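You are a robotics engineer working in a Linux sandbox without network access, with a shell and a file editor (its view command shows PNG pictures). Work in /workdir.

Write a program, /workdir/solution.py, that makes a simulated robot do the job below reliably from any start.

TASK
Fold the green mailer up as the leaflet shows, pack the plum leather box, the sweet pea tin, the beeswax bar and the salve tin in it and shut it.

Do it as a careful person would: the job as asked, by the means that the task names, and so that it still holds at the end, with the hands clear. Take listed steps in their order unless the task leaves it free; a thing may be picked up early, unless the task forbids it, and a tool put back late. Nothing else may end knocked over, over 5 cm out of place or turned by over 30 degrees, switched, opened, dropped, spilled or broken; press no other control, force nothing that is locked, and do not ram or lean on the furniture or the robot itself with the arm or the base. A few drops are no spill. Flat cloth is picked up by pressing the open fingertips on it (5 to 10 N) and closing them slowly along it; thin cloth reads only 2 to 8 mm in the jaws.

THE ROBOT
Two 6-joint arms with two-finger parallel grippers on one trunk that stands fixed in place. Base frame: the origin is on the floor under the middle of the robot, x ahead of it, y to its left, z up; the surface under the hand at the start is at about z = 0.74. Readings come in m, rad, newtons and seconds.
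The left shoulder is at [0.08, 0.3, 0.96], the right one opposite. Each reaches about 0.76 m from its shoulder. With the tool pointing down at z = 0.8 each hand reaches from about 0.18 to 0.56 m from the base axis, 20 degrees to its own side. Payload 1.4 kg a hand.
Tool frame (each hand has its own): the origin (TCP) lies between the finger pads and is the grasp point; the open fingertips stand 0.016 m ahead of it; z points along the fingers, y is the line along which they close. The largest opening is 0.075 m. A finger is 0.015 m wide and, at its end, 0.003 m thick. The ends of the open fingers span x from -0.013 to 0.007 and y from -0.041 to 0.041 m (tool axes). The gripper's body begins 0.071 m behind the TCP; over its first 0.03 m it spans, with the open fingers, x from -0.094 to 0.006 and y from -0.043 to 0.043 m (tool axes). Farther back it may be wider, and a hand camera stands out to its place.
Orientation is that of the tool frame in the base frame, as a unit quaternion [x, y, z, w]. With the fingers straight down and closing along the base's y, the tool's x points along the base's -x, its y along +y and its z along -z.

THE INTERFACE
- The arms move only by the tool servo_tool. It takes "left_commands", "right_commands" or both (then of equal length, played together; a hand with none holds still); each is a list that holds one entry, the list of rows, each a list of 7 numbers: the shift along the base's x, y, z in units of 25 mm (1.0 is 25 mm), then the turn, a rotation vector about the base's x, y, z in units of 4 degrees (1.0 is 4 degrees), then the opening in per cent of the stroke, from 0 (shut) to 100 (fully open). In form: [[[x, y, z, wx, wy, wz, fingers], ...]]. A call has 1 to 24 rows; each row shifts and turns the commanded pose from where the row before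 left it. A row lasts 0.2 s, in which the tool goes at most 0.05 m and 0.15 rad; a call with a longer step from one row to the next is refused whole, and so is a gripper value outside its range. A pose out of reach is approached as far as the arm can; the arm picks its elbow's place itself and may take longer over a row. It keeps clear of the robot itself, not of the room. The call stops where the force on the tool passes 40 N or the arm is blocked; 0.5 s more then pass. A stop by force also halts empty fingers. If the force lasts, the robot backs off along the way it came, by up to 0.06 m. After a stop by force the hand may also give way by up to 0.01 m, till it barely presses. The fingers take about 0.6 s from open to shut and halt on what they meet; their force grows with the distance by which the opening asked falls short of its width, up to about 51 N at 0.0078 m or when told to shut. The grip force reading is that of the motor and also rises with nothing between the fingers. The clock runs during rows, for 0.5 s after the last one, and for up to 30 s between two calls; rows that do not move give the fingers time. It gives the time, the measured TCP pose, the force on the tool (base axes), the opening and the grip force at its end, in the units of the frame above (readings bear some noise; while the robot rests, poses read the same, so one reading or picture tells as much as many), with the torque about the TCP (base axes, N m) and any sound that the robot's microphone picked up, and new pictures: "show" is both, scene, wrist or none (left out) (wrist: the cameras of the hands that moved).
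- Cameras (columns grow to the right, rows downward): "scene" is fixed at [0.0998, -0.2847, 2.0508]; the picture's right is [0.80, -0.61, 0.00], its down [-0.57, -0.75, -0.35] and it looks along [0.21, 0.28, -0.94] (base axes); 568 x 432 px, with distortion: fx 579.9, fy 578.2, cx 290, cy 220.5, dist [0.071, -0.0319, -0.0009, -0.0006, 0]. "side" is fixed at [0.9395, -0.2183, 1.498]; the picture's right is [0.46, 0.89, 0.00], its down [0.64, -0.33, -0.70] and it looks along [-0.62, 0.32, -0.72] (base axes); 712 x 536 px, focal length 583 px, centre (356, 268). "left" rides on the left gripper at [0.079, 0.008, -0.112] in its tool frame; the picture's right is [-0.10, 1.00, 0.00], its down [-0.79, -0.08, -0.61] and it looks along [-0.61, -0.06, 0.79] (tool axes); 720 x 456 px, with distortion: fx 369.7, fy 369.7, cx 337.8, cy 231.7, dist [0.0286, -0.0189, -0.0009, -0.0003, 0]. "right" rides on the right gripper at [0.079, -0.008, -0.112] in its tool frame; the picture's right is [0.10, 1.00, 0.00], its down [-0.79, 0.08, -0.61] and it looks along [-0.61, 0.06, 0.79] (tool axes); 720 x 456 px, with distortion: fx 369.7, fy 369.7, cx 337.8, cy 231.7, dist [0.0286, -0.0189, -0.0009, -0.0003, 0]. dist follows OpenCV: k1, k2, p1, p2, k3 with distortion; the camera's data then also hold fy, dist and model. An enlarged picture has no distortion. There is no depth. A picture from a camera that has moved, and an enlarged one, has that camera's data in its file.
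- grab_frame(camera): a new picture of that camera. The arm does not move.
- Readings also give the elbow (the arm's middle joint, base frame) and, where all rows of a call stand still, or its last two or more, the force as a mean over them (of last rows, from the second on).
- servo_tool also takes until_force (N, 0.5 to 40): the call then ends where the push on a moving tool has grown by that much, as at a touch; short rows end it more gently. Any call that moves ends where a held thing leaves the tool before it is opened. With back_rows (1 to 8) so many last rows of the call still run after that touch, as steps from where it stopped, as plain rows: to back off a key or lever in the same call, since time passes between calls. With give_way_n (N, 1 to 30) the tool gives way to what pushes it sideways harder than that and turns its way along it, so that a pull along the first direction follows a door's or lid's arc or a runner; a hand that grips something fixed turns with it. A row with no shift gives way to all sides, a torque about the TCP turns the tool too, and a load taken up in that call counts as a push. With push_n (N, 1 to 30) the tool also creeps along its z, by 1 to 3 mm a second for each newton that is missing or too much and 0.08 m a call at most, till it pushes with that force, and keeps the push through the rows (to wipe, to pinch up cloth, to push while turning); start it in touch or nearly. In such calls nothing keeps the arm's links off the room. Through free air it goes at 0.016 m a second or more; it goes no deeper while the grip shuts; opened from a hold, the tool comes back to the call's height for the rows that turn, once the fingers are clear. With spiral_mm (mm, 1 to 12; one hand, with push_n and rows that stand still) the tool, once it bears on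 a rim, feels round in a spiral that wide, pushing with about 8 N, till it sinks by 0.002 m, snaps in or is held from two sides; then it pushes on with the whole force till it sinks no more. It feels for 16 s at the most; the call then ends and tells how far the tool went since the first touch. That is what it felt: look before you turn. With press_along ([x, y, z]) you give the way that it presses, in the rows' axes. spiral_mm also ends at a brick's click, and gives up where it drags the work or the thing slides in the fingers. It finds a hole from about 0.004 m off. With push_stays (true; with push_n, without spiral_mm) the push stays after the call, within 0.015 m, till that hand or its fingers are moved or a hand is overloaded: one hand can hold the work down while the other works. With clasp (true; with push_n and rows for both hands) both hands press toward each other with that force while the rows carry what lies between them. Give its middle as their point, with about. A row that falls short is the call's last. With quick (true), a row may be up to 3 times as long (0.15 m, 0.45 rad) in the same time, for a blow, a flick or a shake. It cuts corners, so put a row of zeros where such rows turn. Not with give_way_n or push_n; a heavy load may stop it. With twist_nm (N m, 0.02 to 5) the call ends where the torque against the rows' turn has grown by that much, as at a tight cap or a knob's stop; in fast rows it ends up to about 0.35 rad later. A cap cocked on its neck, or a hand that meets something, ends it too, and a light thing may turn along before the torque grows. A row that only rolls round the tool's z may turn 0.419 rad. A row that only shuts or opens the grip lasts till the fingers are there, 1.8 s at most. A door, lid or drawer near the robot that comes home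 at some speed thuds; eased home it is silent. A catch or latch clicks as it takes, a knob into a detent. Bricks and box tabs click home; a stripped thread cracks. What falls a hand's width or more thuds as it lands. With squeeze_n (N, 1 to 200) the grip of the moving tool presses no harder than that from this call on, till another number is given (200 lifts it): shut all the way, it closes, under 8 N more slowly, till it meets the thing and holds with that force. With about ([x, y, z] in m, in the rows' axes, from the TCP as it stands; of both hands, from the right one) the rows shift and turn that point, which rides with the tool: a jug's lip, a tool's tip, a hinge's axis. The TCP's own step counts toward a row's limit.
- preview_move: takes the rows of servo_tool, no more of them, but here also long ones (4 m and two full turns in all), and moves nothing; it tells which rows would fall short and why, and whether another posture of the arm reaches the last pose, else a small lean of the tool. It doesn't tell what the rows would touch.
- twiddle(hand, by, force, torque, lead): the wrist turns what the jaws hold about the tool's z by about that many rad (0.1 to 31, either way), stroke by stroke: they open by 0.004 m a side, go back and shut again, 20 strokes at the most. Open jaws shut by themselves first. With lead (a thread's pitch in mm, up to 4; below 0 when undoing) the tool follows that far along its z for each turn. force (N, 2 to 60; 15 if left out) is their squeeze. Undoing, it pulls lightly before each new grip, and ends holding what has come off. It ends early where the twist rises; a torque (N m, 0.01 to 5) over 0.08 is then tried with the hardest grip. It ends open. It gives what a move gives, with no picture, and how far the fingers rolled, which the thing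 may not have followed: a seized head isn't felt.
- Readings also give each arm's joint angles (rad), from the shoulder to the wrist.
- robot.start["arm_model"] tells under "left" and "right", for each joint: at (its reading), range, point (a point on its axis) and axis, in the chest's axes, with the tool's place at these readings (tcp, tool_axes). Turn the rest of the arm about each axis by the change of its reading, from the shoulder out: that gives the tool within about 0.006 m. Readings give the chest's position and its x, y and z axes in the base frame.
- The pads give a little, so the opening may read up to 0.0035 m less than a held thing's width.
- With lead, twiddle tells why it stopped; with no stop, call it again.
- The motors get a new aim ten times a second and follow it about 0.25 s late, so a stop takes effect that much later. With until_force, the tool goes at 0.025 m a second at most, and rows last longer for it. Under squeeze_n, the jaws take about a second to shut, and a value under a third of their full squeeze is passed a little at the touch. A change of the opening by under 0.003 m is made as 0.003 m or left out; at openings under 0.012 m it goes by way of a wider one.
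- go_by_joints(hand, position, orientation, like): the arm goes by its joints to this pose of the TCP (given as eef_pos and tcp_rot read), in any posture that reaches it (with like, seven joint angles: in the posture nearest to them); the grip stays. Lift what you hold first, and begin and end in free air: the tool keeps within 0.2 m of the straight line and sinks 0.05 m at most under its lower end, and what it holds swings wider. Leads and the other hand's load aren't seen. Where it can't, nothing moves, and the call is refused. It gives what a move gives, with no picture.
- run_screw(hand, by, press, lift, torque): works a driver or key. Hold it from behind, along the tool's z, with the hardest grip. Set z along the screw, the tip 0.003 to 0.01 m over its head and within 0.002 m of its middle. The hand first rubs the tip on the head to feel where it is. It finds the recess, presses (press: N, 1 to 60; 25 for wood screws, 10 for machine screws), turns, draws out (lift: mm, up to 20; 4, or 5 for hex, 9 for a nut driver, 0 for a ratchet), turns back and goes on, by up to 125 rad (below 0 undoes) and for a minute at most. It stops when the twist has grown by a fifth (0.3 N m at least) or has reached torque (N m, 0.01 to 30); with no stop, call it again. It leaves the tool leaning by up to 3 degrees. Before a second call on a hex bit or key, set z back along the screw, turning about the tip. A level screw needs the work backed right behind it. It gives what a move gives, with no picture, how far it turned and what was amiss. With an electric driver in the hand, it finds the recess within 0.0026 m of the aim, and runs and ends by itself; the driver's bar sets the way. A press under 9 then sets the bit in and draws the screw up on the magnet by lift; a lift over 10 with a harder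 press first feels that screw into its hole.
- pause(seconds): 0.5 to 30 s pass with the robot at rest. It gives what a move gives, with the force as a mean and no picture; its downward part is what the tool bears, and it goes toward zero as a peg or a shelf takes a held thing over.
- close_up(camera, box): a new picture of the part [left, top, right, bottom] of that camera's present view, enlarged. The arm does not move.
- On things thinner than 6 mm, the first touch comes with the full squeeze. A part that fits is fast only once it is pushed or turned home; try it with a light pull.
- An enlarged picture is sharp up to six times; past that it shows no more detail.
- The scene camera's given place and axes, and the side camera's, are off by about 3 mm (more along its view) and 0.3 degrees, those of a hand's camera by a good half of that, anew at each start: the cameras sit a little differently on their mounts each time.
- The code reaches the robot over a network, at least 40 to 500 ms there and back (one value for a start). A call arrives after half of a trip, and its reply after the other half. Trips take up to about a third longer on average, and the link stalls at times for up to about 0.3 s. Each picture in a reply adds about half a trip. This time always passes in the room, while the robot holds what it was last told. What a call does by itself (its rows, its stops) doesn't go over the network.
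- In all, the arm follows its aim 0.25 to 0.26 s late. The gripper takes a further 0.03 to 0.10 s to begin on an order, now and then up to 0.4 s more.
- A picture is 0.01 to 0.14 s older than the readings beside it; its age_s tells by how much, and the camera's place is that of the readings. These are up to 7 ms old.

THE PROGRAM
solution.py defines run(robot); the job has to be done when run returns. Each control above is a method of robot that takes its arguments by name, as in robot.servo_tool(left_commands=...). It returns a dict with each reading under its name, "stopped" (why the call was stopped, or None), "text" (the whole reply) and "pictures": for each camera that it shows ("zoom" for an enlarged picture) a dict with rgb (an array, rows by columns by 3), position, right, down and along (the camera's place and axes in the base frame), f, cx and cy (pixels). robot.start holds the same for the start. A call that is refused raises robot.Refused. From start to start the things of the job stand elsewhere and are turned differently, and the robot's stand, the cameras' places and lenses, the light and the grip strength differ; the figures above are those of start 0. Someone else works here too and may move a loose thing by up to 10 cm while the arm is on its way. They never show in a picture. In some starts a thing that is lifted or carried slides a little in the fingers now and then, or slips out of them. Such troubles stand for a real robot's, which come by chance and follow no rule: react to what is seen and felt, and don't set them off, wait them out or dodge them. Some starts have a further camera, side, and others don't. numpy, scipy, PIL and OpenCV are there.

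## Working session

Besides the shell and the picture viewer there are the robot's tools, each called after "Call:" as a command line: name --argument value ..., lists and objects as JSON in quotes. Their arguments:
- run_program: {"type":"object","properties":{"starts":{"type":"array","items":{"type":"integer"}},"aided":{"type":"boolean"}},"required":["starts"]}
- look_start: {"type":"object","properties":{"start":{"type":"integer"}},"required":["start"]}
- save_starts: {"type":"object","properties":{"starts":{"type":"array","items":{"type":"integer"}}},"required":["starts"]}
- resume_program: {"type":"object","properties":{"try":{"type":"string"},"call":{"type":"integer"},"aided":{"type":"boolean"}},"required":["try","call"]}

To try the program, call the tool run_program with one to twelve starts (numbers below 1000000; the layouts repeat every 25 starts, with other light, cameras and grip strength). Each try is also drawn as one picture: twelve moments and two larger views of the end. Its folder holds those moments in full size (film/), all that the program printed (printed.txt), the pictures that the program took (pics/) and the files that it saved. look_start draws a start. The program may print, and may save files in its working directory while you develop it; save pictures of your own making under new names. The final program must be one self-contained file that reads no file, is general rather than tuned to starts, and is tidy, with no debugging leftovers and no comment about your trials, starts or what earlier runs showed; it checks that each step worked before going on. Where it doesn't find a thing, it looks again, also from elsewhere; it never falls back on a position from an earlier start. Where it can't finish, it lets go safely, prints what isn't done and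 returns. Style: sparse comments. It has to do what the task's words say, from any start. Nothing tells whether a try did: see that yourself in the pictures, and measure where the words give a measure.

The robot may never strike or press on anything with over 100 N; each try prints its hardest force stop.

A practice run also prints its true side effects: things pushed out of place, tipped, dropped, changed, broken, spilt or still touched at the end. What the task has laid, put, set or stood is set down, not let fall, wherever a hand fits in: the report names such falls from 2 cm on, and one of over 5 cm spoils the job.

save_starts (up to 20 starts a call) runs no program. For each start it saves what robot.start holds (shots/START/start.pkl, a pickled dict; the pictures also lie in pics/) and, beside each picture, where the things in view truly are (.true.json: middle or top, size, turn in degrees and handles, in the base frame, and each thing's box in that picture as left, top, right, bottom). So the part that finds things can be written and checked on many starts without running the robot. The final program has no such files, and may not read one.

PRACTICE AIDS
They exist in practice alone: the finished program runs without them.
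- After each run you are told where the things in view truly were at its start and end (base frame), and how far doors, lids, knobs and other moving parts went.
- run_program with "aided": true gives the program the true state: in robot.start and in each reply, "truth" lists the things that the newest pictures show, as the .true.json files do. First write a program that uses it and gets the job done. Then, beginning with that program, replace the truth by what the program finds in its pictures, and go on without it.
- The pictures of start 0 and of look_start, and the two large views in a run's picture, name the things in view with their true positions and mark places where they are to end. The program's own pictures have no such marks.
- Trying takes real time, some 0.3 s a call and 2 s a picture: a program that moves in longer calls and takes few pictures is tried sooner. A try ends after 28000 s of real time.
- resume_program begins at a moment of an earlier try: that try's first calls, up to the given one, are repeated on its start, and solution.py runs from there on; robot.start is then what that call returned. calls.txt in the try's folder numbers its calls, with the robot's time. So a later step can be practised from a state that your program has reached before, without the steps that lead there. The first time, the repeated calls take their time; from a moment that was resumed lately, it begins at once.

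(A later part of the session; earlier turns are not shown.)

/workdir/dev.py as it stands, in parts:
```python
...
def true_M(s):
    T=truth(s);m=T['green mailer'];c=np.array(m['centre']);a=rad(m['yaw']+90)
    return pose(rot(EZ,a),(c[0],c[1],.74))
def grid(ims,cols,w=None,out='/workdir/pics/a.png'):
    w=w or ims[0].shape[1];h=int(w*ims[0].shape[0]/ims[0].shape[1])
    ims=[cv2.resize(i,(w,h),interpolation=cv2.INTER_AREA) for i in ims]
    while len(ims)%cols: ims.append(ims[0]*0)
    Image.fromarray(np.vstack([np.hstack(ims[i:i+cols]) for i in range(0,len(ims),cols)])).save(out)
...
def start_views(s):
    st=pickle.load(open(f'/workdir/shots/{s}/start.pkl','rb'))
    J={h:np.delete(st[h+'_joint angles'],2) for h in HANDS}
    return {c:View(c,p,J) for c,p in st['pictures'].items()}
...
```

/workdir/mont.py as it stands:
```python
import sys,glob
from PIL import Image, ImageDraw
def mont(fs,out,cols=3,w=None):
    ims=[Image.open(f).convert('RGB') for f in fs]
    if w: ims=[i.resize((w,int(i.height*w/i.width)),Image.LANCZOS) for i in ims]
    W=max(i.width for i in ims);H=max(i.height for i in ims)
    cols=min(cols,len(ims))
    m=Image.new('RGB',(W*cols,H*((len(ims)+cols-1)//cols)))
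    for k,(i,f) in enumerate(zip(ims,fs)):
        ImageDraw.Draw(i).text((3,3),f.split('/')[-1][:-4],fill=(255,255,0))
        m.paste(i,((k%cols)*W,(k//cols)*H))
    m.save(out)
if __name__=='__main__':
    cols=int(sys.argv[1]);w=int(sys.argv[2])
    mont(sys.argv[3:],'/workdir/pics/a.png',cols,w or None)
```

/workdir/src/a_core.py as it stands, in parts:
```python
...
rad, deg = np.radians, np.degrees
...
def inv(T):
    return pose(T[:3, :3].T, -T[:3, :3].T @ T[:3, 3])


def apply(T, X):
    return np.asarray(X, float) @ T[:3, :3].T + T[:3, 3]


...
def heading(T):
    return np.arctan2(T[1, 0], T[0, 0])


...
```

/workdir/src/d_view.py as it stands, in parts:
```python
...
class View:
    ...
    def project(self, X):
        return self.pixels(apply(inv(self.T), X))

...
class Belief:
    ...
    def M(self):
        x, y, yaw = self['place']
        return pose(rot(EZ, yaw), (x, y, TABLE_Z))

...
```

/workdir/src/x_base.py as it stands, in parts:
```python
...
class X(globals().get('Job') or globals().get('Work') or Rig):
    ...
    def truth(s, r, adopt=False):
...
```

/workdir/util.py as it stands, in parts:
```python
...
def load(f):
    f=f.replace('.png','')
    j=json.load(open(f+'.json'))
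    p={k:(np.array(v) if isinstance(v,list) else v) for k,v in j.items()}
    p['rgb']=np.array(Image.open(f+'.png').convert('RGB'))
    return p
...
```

View /workdir/start0/pics/000_scene.png

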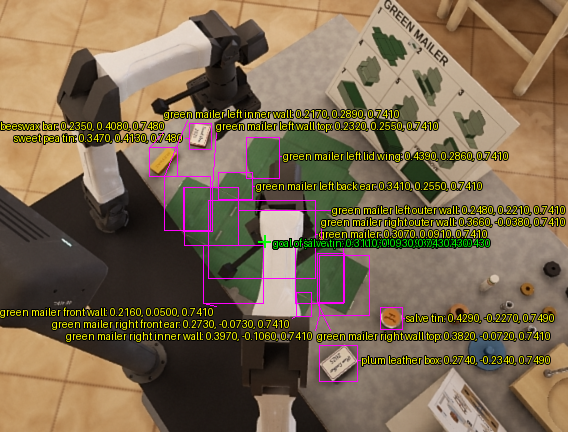

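View /workdir/start0/pics/000_side.png

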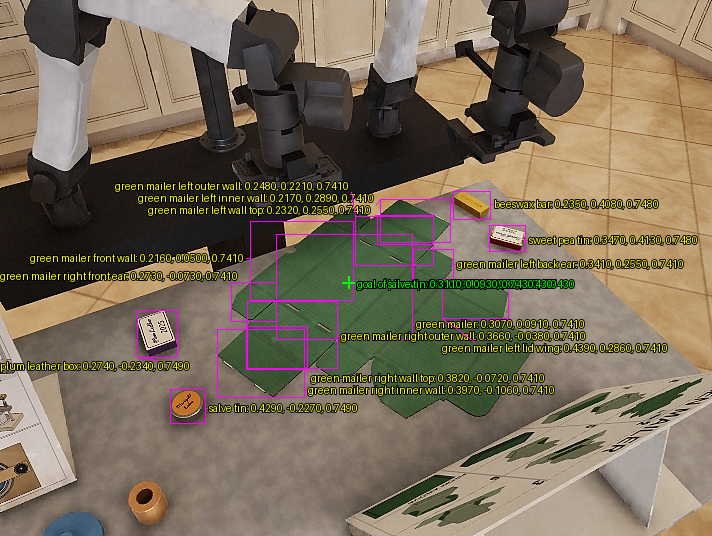

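```bash
cd /workdir; cat t1.py; echo ------; cat t2.py; echo ------; cat t4.py; echo -----; cat runs/019_start2/log.txt | cut -c1-220; ls runs/019_start2 runs/019_start2/pics; cat util.py; cat runs/019_start2/calls.txt | cut -c1-150 | head -20
```

```text
from dev import *
ims=[]
for s in range(25):
    V=start_views(s);b=Belief();b.x[b.at['place']]=(.38,0,0);t=time.time()
    for v in V.values(): hide(b,v)
    q=b.search([V['scene']],.208,rad(45));t1=time.time()-t
    M=true_M(s);e=lambda:(((b.M[:2,3]-M[:2,3])*1000).round(1),round(deg(heading(b.M)-heading(M)),1))
    e0=e();ta=b.fit([V['scene']]);e1=e();f1=sum(ta.values())
    ta=b.fit([V['left'],V['right']])
    print(s,round(q,2),round(t1,1),round(time.time()-t-t1,1),e0,e1,f1,e(),sum(ta.values()))
    if s in (2,3,4,8): ims+=[cv2.resize(overlay(V[c],b.poses()),(568,400)) for c in ('scene','left','right')]
grid(ims,3,500)
------
from dev import *
class Fake:
    def __init__(s,st): s.start=pickle.load(open(f'shots/{st}/start.pkl','rb'))
ims=[]
for st in range(25):
  w=Work(Fake(st));M=true_M(st);w.belief.set('place',(*M[:2,3],heading(M)),.001)
  row=[]
  for h,s in SIDE.items():
    t=time.time()
    a=w.plan_pry(h,'front','front',[mm(-134,y,0) for y in (-70,-30,30,70)],-EX,40,.012)
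    b=w.plan_pry(h,'back',h+' back ear',[mm(131,s*115,0)],EX,45,.005)
    row+=[a and round(a[0]),b and round(b[0])]
  print(st,M[:2,3],round(deg(heading(M))),row,round(time.time()-t,1))
------
from dev import *
import re
out=pickle.load(open('runs/018_start2/prev.pkl','rb'))
def dist(A,B,g):
    X,r=body('left',solve_joints('left',A),g[0],COARSE);Y,s=body('right',solve_joints('right',B),g[1],COARSE)
    d=np.linalg.norm(X[0][:,None]-Y[0],axis=-1)-r[:,None]-s
    return d.min(),np.unravel_index(d.argmin(),d.shape)
n=len(COARSE['left'][1])
names=['tip']*2+['f2']*2+['f3']*2+['f4']*2+['f5']*2+['rail']*4+['m1','m2','m3','cam']+['stick']*4+['wmot','wrist','top']+['fore']*4+['knee','elbow']+['up']*3
res=[];free=[]
for P,B,g,t in out:
    m=re.search(r'\(row (\d+): the arm would meet the other',t)
    if m and int(m[1])>1:
        k=int(m[1])-1;d,ij=dist(P[k],B,g);d0,_=dist(P[k-1],B,g);res.append((round(d0*1000),round(d*1000),names[ij[0]],names[ij[1]]))
    elif 'every row' in t: d,ij=dist(P[-1],B,g);free.append((round(d*1000),names[ij[0]],names[ij[1]]))
    else: print(t[:150])
print(sorted(res)[::-1]);print(sorted(free))
-----
1 5s l [-54, -85, 33] e[-5, 5, -5] F[-1, 4, 1] g0.0 r [108, -123, 32] e[-3, -2, -4] F[-9, -5, 0] g50.0  
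   TRUTH 3 ([-1, 1, 1], 0, 0) 
4 8s l [-54, -87, 11] e[-5, 3, -3] F[1, -1, 2] g0.0 r [105, -123, 5] e[-5, -2, -5] F[1, -1, 1] g50.0  
5 9s r [108, -124, 3] e[-3, -3, -6] F[-6, -2, 1] g50.0  
6 10s r [109, -120, 13] e[-2, 1, 3] F[0, 0, -2] g50.0  
7 12s l [-55, -85, 1] e[-6, 5, -1] F[-2, 2, 27] g0.0 r [108, -120, -1] e[-3, 1, -2] F[0, 0, 6] g49.9  
8 14s r [102, -121, 0] e[-4, 0, -1] F[10, 1, -2] g50.6  
9 16s r [32, -130, 37] e[-49, -9, -9] F[7, 3, -1] g50.0  
   TRUTH 10 ([0, 0, 1], 0, 0) 
      force right [0.4 0.2 0.7] ff [-6.1 -0.  -2.4]
11 18s r [88, -118, 80] e[-2, 3, -2] F[-1, 0, -3] g50.0  
12 20s l [-45, -93, 40] e[3, -3, 2] F[-1, 0, -2] g0.0  
   TRUTH 13 ([0, 0, 2], 0, 0) 
CHECKPOINT a 13 t=19.9
14 24s l [-76, 246, 173] e[3, 2, -1] F[3, 0, 1] g40.0  
15 26s r [-48, -357, 174] e[-1, -1, 1] F[3, 0, 0] g40.0  
16 32s l [39, 3, 33] e[-9, 3, -5] F[-6, 2, 0] g0.0 r [-123, -72, 35] e[-2, -2, -2] F[-2, -5, 2] g50.0  
   TRUTH 18 ([0, 0, 2], 0, 0) 
19 34s l [44, -2, 10] e[-4, -2, -5] F[0, -1, 1] g0.0 r [-124, -72, 7] e[-3, -2, -4] F[0, 0, 2] g50.0  
20 35s r [-123, -72, 8] e[-1, -2, -2] F[-2, 0, -2] g50.0  
21 36s r [-121, -68, 10] e[1, 2, 0] F[0, 0, -2] g50.0  
22 38s l [41, 2, -2] e[-7, 1, -4] F[1, 1, 25] g0.0 r [-123, -70, 1] e[-2, 0, -2] F[0, 2, 6] g49.9  
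23 40s r [-105, -71, 1] e[4, -1, -1] F[-7, -4, 2] g50.6  
24 42s r [-83, -65, 35] e[2, 6, -14] F[0, 0, 3] g50.0 stopped in row 7 (left hand): the force on the tool passed its limit at 40 N (the readings are from after the stop); the commanded pose is now the measured one ['stop
Traceback (most recent call last):
  File "solution.py", line 1217, in run
    try: f(robot)
         ~^^^^^^^
  File "solution.py", line 1227, in run
    x.pry('front','front',[mm(-134,y,0) for y in (-70,-30,30,70)],-EX,45)
    ~~~~~^^^^^^^^^^^^^^^^^^^^^^^^^^^^^^^^^^^^^^^^^^^^^^^^^^^^^^^^^^^^^^^^
  File "solution.py", line 1018, in pry
    self.move({hand: arc[1:]}, 0.008)
    ~~~~~~~~~^^^^^^^^^^^^^^^^^^^^^^^^
  File "solution.py", line 842, in move
    raise Failure(f"a hand was held up ({reply['stopped'] or 'out of reach'})")
<run_path>.Failure: a hand was held up (stopped in row 7 (left hand): the force on the tool passed its limit at 40 N (the readings are from after the stop); the commanded pose is now the measured one)

runs/019_start2:
calls.txt
ck_a.pkl
data.pkl
film
film.png
log.txt
pics
printed.txt
solution.py

runs/019_start2/pics:
000_left.json
000_left.png
000_right.json
000_right.png
000_scene.json
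000_scene.png
000_side.json
000_side.png
003_right.json
003_right.png
004_zoom.json
004_zoom.png
012_zoom.json
012_zoom.png
016_zoom.json
016_zoom.png
022_right.json
022_right.png
023_zoom.json
023_zoom.png
import json,glob,pickle,numpy as np,cv2
from PIL import Image
def load(f):
    f=f.replace('.png','')
    j=json.load(open(f+'.json'))
    p={k:(np.array(v) if isinstance(v,list) else v) for k,v in j.items()}
    p['rgb']=np.array(Image.open(f+'.png').convert('RGB'))
    return p
def project(p,X):
    X=np.asarray(X,float)
    d=X-p['position']
    z=d@p['along']; x=d@p['right']/z; y=d@p['down']/z
    if p.get('dist') is not None:
        k1,k2,p1,p2,k3=p['dist']; r2=np.minimum(x*x+y*y,2.5); g=1+k1*r2+k2*r2**2+k3*r2**3
        x,y=x*g+2*p1*x*y+p2*(r2+2*x*x), y*g+p1*(r2+2*y*y)+2*p2*x*y
    return np.stack([p['f']*x+p['cx'],p.get('fy',p['f'])*y+p['cy']],-1)
def truth(s):
    T={}
    for f in glob.glob(f'/workdir/shots/{s}/pics/*.true.json'):
        for t in json.load(open(f))['things']: T[t['name']]=t
    return T
1 5.4 s servo_tool
2 5.7 s grab_frame
3 6.2 s close_up
4 7.7 s servo_tool
5 8.8 s servo_tool
6 10.0 s servo_tool
7 11.8 s servo_tool
8 13.5 s servo_tool
9 15.7 s servo_tool
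10 16.1 s close_up
11 18.1 s servo_tool
12 19.9 s servo_tool
13 20.3 s close_up
14 23.9 s servo_tool
15 26.2 s servo_tool
16 31.5 s servo_tool
17 31.8 s grab_frame
18 32.3 s close_up
19 33.9 s servo_tool
20 34.9 s servo_tool
```

```bash
cd /workdir; python3 -c "
from dev import *
for s in range(25):
    T=truth(s);M=true_M(s)
    st=pickle.load(open(f'/workdir/shots/{s}/start.pkl','rb'))
    print(s,M[:2,3].round(3),round(deg(heading(M))),'side' in st['pictures'],[ (n[:5],(apply(inv(M),T[n]['centre'])[:2]*1000).round().astype(int).tolist()) for n in ('plum leather box','sweet pea tin','beeswax bar','salve tin') if n in T], np.round(st['left_eef_pos'],2),np.round(st['right_eef_pos'],2))
print([ (k,v.get('centre'),v.get('size'),v.get('yaw')) for k,v in truth(2).items() if not k.startswith('green mailer ')])
"
```

```text
0 [0.307 0.091] 25 True [('plum ', [-167, -281]), ('sweet', [172, 275]), ('beesw', [69, 318]), ('salve', [-24, -340])] [0.34 0.31 0.97] [ 0.27 -0.01  0.95]
1 [0.306 0.019] -25 True [('plum ', [130, -278]), ('sweet', [80, 343]), ('beesw', [-144, 229]), ('salve', [217, -199])] [0.25 0.1  1.02] [ 0.36 -0.16  0.95]
2 [0.376 0.053] -3 True [('plum ', [216, -238]), ('sweet', [-10, 295]), ('beesw', [42, 361]), ('salve', [89, -332])] [0.3  0.15 1.  ] [ 0.32 -0.08  0.95]
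3 [0.345 0.069] -11 True [('plum ', [-8, -336]), ('sweet', [158, 328]), ('beesw', [-132, 270]), ('salve', [95, -321])] [0.33 0.21 0.95] [ 0.27 -0.05  0.95]
4 [ 0.302 -0.008] -4 True [('plum ', [-65, -350]), ('sweet', [232, 261]), ('beesw', [-30, 321]), ('salve', [74, -410])] [0.32 0.08 0.95] [ 0.3  -0.14  1.  ]
5 [ 0.435 -0.029] 3 True [('plum ', [-130, -230]), ('sweet', [204, 314]), ('beesw', [-87, 354]), ('salve', [139, -319])] [0.32 0.1  0.98] [ 0.37 -0.21  0.95]
6 [0.415 0.062] 9 True [('plum ', [-90, -302]), ('sweet', [144, 240]), ('beesw', [236, 212]), ('salve', [216, -322])] [0.3  0.55 0.95] [ 0.27 -0.06  0.98]
7 [ 0.341 -0.006] -11 True [('plum ', [189, -270]), ('sweet', [121, 249]), ('beesw', [-133, 263]), ('salve', [304, -257])] [0.26 0.1  1.01] [ 0.26 -0.48  0.99]
8 [ 0.434 -0.129] -11 True [('plum ', [35, -346]), ('sweet', [36, 332]), ('beesw', [-51, 307]), ('salve', [219, -209])] [0.27 0.04 0.95] [ 0.32 -0.23  0.95]
9 [ 0.378 -0.022] 15 True [('plum ', [151, -229]), ('sweet', [260, 252]), ('beesw', [114, 324]), ('salve', [-142, -260])] [0.36 0.17 0.95] [ 0.31 -0.13  0.95]
10 [ 0.371 -0.09 ] -14 True [('plum ', [162, -363]), ('sweet', [93, 305]), ('beesw', [-140, 227]), ('salve', [323, -170])] [0.27 0.04 0.95] [ 0.3  -0.25  0.95]
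11 [0.319 0.061] 21 True [('plum ', [76, -368]), ('sweet', [252, 278]), ('beesw', [141, 218]), ('salve', [-124, -265])] [0.29 0.17 1.02] [ 0.27 -0.04  0.97]
12 [ 0.347 -0.072] 16 True [('plum ', [-92, -369]), ('sweet', [153, 253]), ('beesw', [29, 329]), ('salve', [109, -274])] [0.27 0.06 0.99] [ 0.32 -0.23  0.95]
13 [ 0.386 -0.133] 19 True [('plum ', [-150, -278]), ('sweet', [311, 205]), ('beesw', [116, 286]), ('salve', [-183, -168])] [0.27 0.03 0.95] [ 0.33 -0.32  0.95]
14 [0.333 0.052] 2 True [('plum ', [-29, -380]), ('sweet', [257, 311]), ('beesw', [-90, 305]), ('salve', [-132, -247])] [0.33 0.22 0.99] [ 0.27 -0.05  0.95]
15 [0.312 0.016] 24 True [('plum ', [-114, -304]), ('sweet', [250, 237]), ('beesw', [145, 263]), ('salve', [1, -306])] [0.25 0.1  1.02] [ 0.32 -0.09  0.95]
16 [0.422 0.034] -5 True [('plum ', [104, -277]), ('sweet', [-66, 322]), ('beesw', [150, 236]), ('salve', [-91, -210])] [0.3  0.14 0.99] [ 0.32 -0.1   0.95]
17 [0.42 0.08] 26 True [('plum ', [-127, -363]), ('sweet', [371, 179]), ('beesw', [209, 313]), ('salve', [168, -292])] [0.28 0.57 0.95] [ 0.29 -0.42  0.95]
18 [0.419 0.033] -12 True [('plum ', [199, -258]), ('sweet', [-13, 346]), ('beesw', [141, 249]), ('salve', [34, -312])] [0.3  0.14 0.98] [ 0.36 -0.17  0.95]
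19 [ 0.34 -0.02] 5 True [('plum ', [31, -331]), ('sweet', [266, 209]), ('beesw', [-90, 273]), ('salve', [-86, -356])] [0.27 0.06 0.95] [ 0.35 -0.18  0.95]
20 [0.453 0.027] 27 True [('plum ', [-139, -314]), ('sweet', [127, 234]), ('beesw', [11, 332]), ('salve', [40, -318])] [0.31 0.12 0.95] [ 0.31 -0.12  0.95]
21 [ 0.363 -0.022] -2 True [('plum ', [-31, -351]), ('sweet', [303, 242]), ('beesw', [-76, 359]), ('salve', [93, -337])] [0.31 0.13 0.95] [ 0.29 -0.17  1.01]
22 [ 0.38  -0.007] 1 True [('plum ', [12, -406]), ('sweet', [207, 230]), ('beesw', [-13, 316]), ('salve', [130, -384])] [0.31 0.13 0.95] [ 0.33 -0.21  0.95]
23 [0.35  0.087] -23 True [('plum ', [213, -317]), ('sweet', [48, 366]), ('beesw', [-135, 199]), ('salve', [48, -318])] [0.28 0.18 1.01] [ 0.32 -0.1   0.95]
24 [0.36  0.037] -22 True [('plum ', [141, -364]), ('sweet', [-90, 293]), ('beesw', [66, 310]), ('salve', [173, -257])] [0.29 0.17 0.99] [ 0.36 -0.16  0.95]
[('green mailer', [0.376, 0.053, 0.741], [0.216, 0.133, 0.003], -93.0), ('plum leather box', [0.579, -0.196, 0.749], [0.07, 0.045, 0.018], 85.0), ('sweet pea tin', [0.381, 0.348, 0.748], [0.06, 0.042, 0.017], 174.0), ('beeswax bar', [0.437, 0.411, 0.748], [0.07, 0.03, 0.017], 12.0), ('salve tin', [0.448, -0.283, 0.749], [0.048, 0.048, 0.018], 20.0)]
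```

```bash
cd /workdir; cat runs/019_start2/pics/004_zoom.json; echo; cat runs/019_start2/pics/000_side.json; echo; cat runs/019_start2/pics/003_right.json; echo; python3 -c "
from PIL import Image;print(Image.open('runs/019_start2/pics/004_zoom.png').size)"; grep -l scene runs/0*/pics/*zoom.json | head -3; cat runs/019_start2/printed.txt | head; python3 -c "
import json,glob
for f in glob.glob('shots/2/pics/*.true.json'):
    print(f,[(t['name'],t.get('centre'),t.get('size'),t.get('yaw')) for t in json.load(open(f))['things'] if not t['name'].startswith('green')])
" | cut -c1-900
```

```text
{"position": [0.3332, 0.7643, 1.4196], "right": [-0.9936, -0.1131, 0.0], "down": [-0.0761, 0.6684, -0.7399], "along": [0.0837, -0.7351, -0.6727], "f": 963.7, "cx": 349.4, "cy": 293.7, "age_s": 0.115}
{"position": [0.3332, 0.7643, 1.4196], "right": [-0.9936, -0.1131, 0.0], "down": [-0.0761, 0.6684, -0.7399], "along": [0.0837, -0.7351, -0.6727], "f": 582.0, "cx": 356.0, "cy": 268.0, "age_s": 0.098}
{"position": [0.4955, -0.1631, 0.8985], "right": [-0.9958, -0.0739, 0.0532], "down": [-0.0178, 0.7313, 0.6818], "along": [-0.0894, 0.678, -0.7295], "f": 369.7, "cx": 337.8, "cy": 231.7, "fy": 369.7, "dist": [0.0286, -0.0189, -0.0009, -0.0003, 0], "model": "radial", "age_s": 0.091}
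(712, 536)
shots/2/pics/000_side.true.json [('plum leather box', [0.579, -0.196, 0.749], [0.07, 0.045, 0.018], 85.0), ('sweet pea tin', [0.381, 0.348, 0.748], [0.06, 0.042, 0.017], 174.0), ('beeswax bar', [0.437, 0.411, 0.748], [0.07, 0.03, 0.017], 12.0), ('salve tin', [0.448, -0.283, 0.749], [0.048, 0.048, 0.018], 20.0)]
shots/2/pics/000_scene.true.json [('plum leather box', [0.579, -0.196, 0.749], [0.07, 0.045, 0.018], 85.0), ('sweet pea tin', [0.381, 0.348, 0.748], [0.06, 0.042, 0.017], 174.0), ('beeswax bar', [0.437, 0.411, 0.748], [0.07, 0.03, 0.017], 12.0), ('salve tin', [0.448, -0.283, 0.749], [0.048, 0.048, 0.018], 20.0)]
shots/2/pics/000_right.true.json [('plum leather box', [0.579, -0.196, 0.749], [0.07, 0.045, 0.018], 85.0), ('sweet pea tin', [0.381, 0.348, 0.748], [0.06, 0.042, 0.017], 174.0), ('beeswax bar', [0.437, 0.411, 0.748], [0.07, 0.03, 0.017], 12.0), ('salve tin', [0.448, -0.283, 0.749], [0.048, 0.048, 0.018], 20.0)]
shots/2/pics/000_left.true.json [('plum leather box', [0.579, -0.196, 0.749], [0.07, 0.045, 0.018], 85.0), ('sweet pea tin', [0.381, 0.348, 0.748], [0.06, 0.042, 0.017], 174.0), ('beeswax bar', [0.437, 0.411, 0.748], [0.07, 0.03, 0.017], 12.0), ('salve tin', [0.448, -0.283, 0.749], [0.048, 0.048, 0.018], 20.0)]
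```

```bash
cd /workdir; python3 mont.py 3 560 shots/{0,1,5,8,17,20}/pics/000_side.png
```

```text
(no output)
```

View /workdir/pics/a.png

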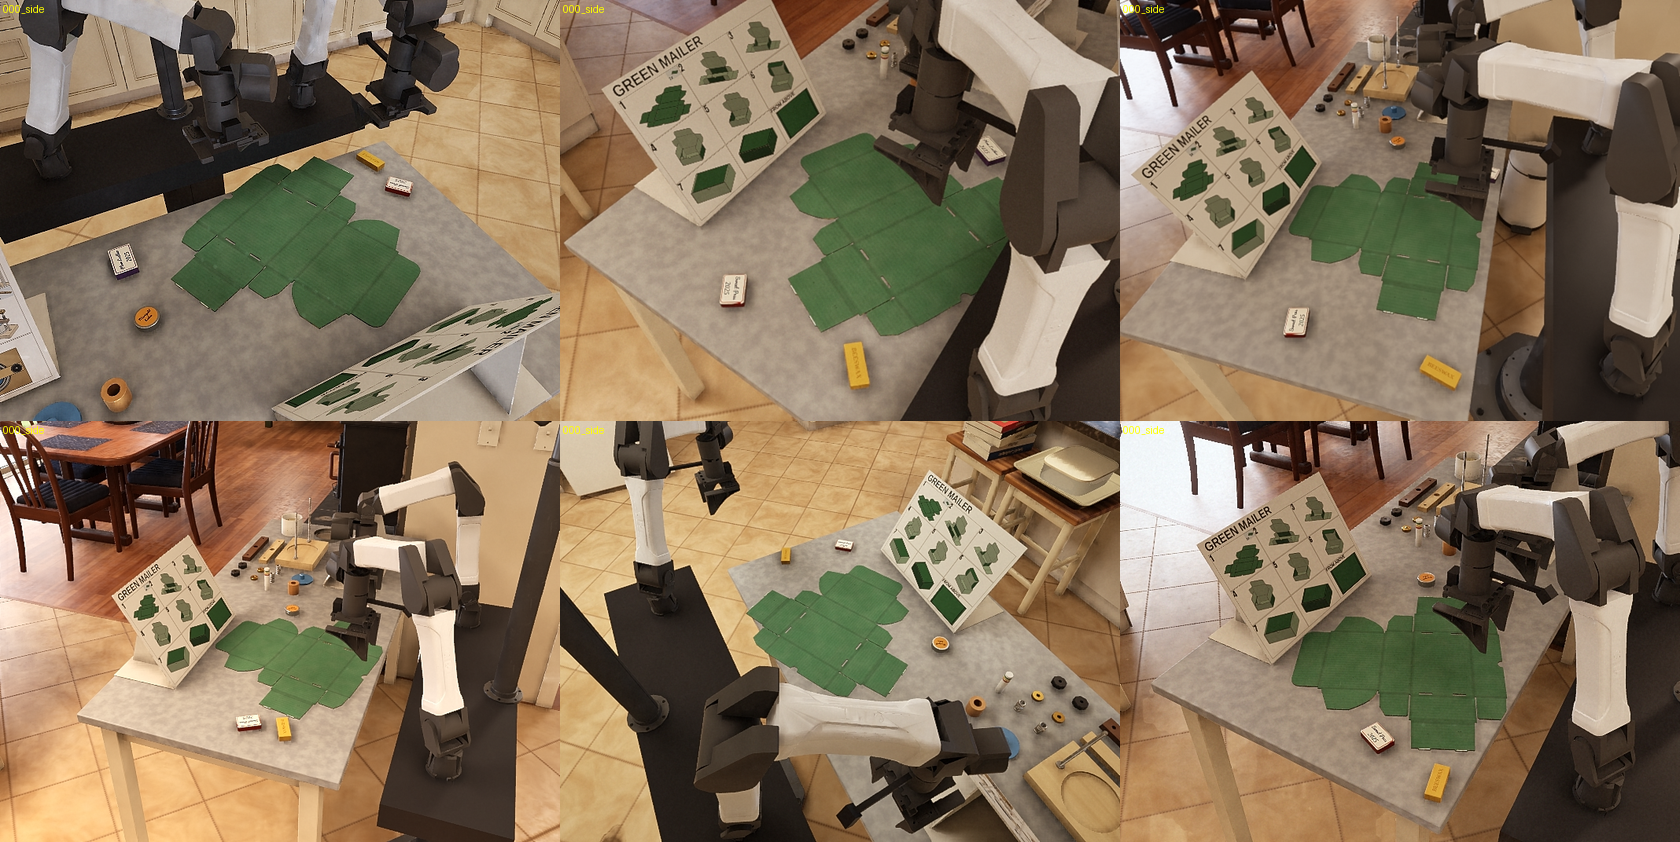

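```bash
cd /workdir; python3 - <<'E'
from dev import *
# leaflet: triangulate its corners in the mailer frame by overlaying a guessed slab
ims=[]
for s in (1,5,17,20,8,0):
    V=start_views(s);M=true_M(s);v=V['side'];im=np.clip(v.rgb,0,255).astype(np.uint8).copy()
    for x in (350,400,450,500,550):
        P=apply(M,np.array([[x,-300,0],[x,300,0]])/1000);u=v.project(P).astype(int);cv2.line(im,tuple(u[0]),tuple(u[1]),(255,0,0),1)
    for y in (-200,0,200):
        P=apply(M,np.array([[350,y,0],[550,y,0],[350,y,0],[350+300*np.sin(rad(30)),y,300*np.cos(rad(30))]])/1000);u=v.project(P).astype(int);cv2.line(im,tuple(u[0]),tuple(u[1]),(0,0,255),1);cv2.line(im,tuple(u[2]),tuple(u[3]),(0,255,255),1)
    ims.append(im)
grid(ims,3,600)
E
```

```text
(no output)
```

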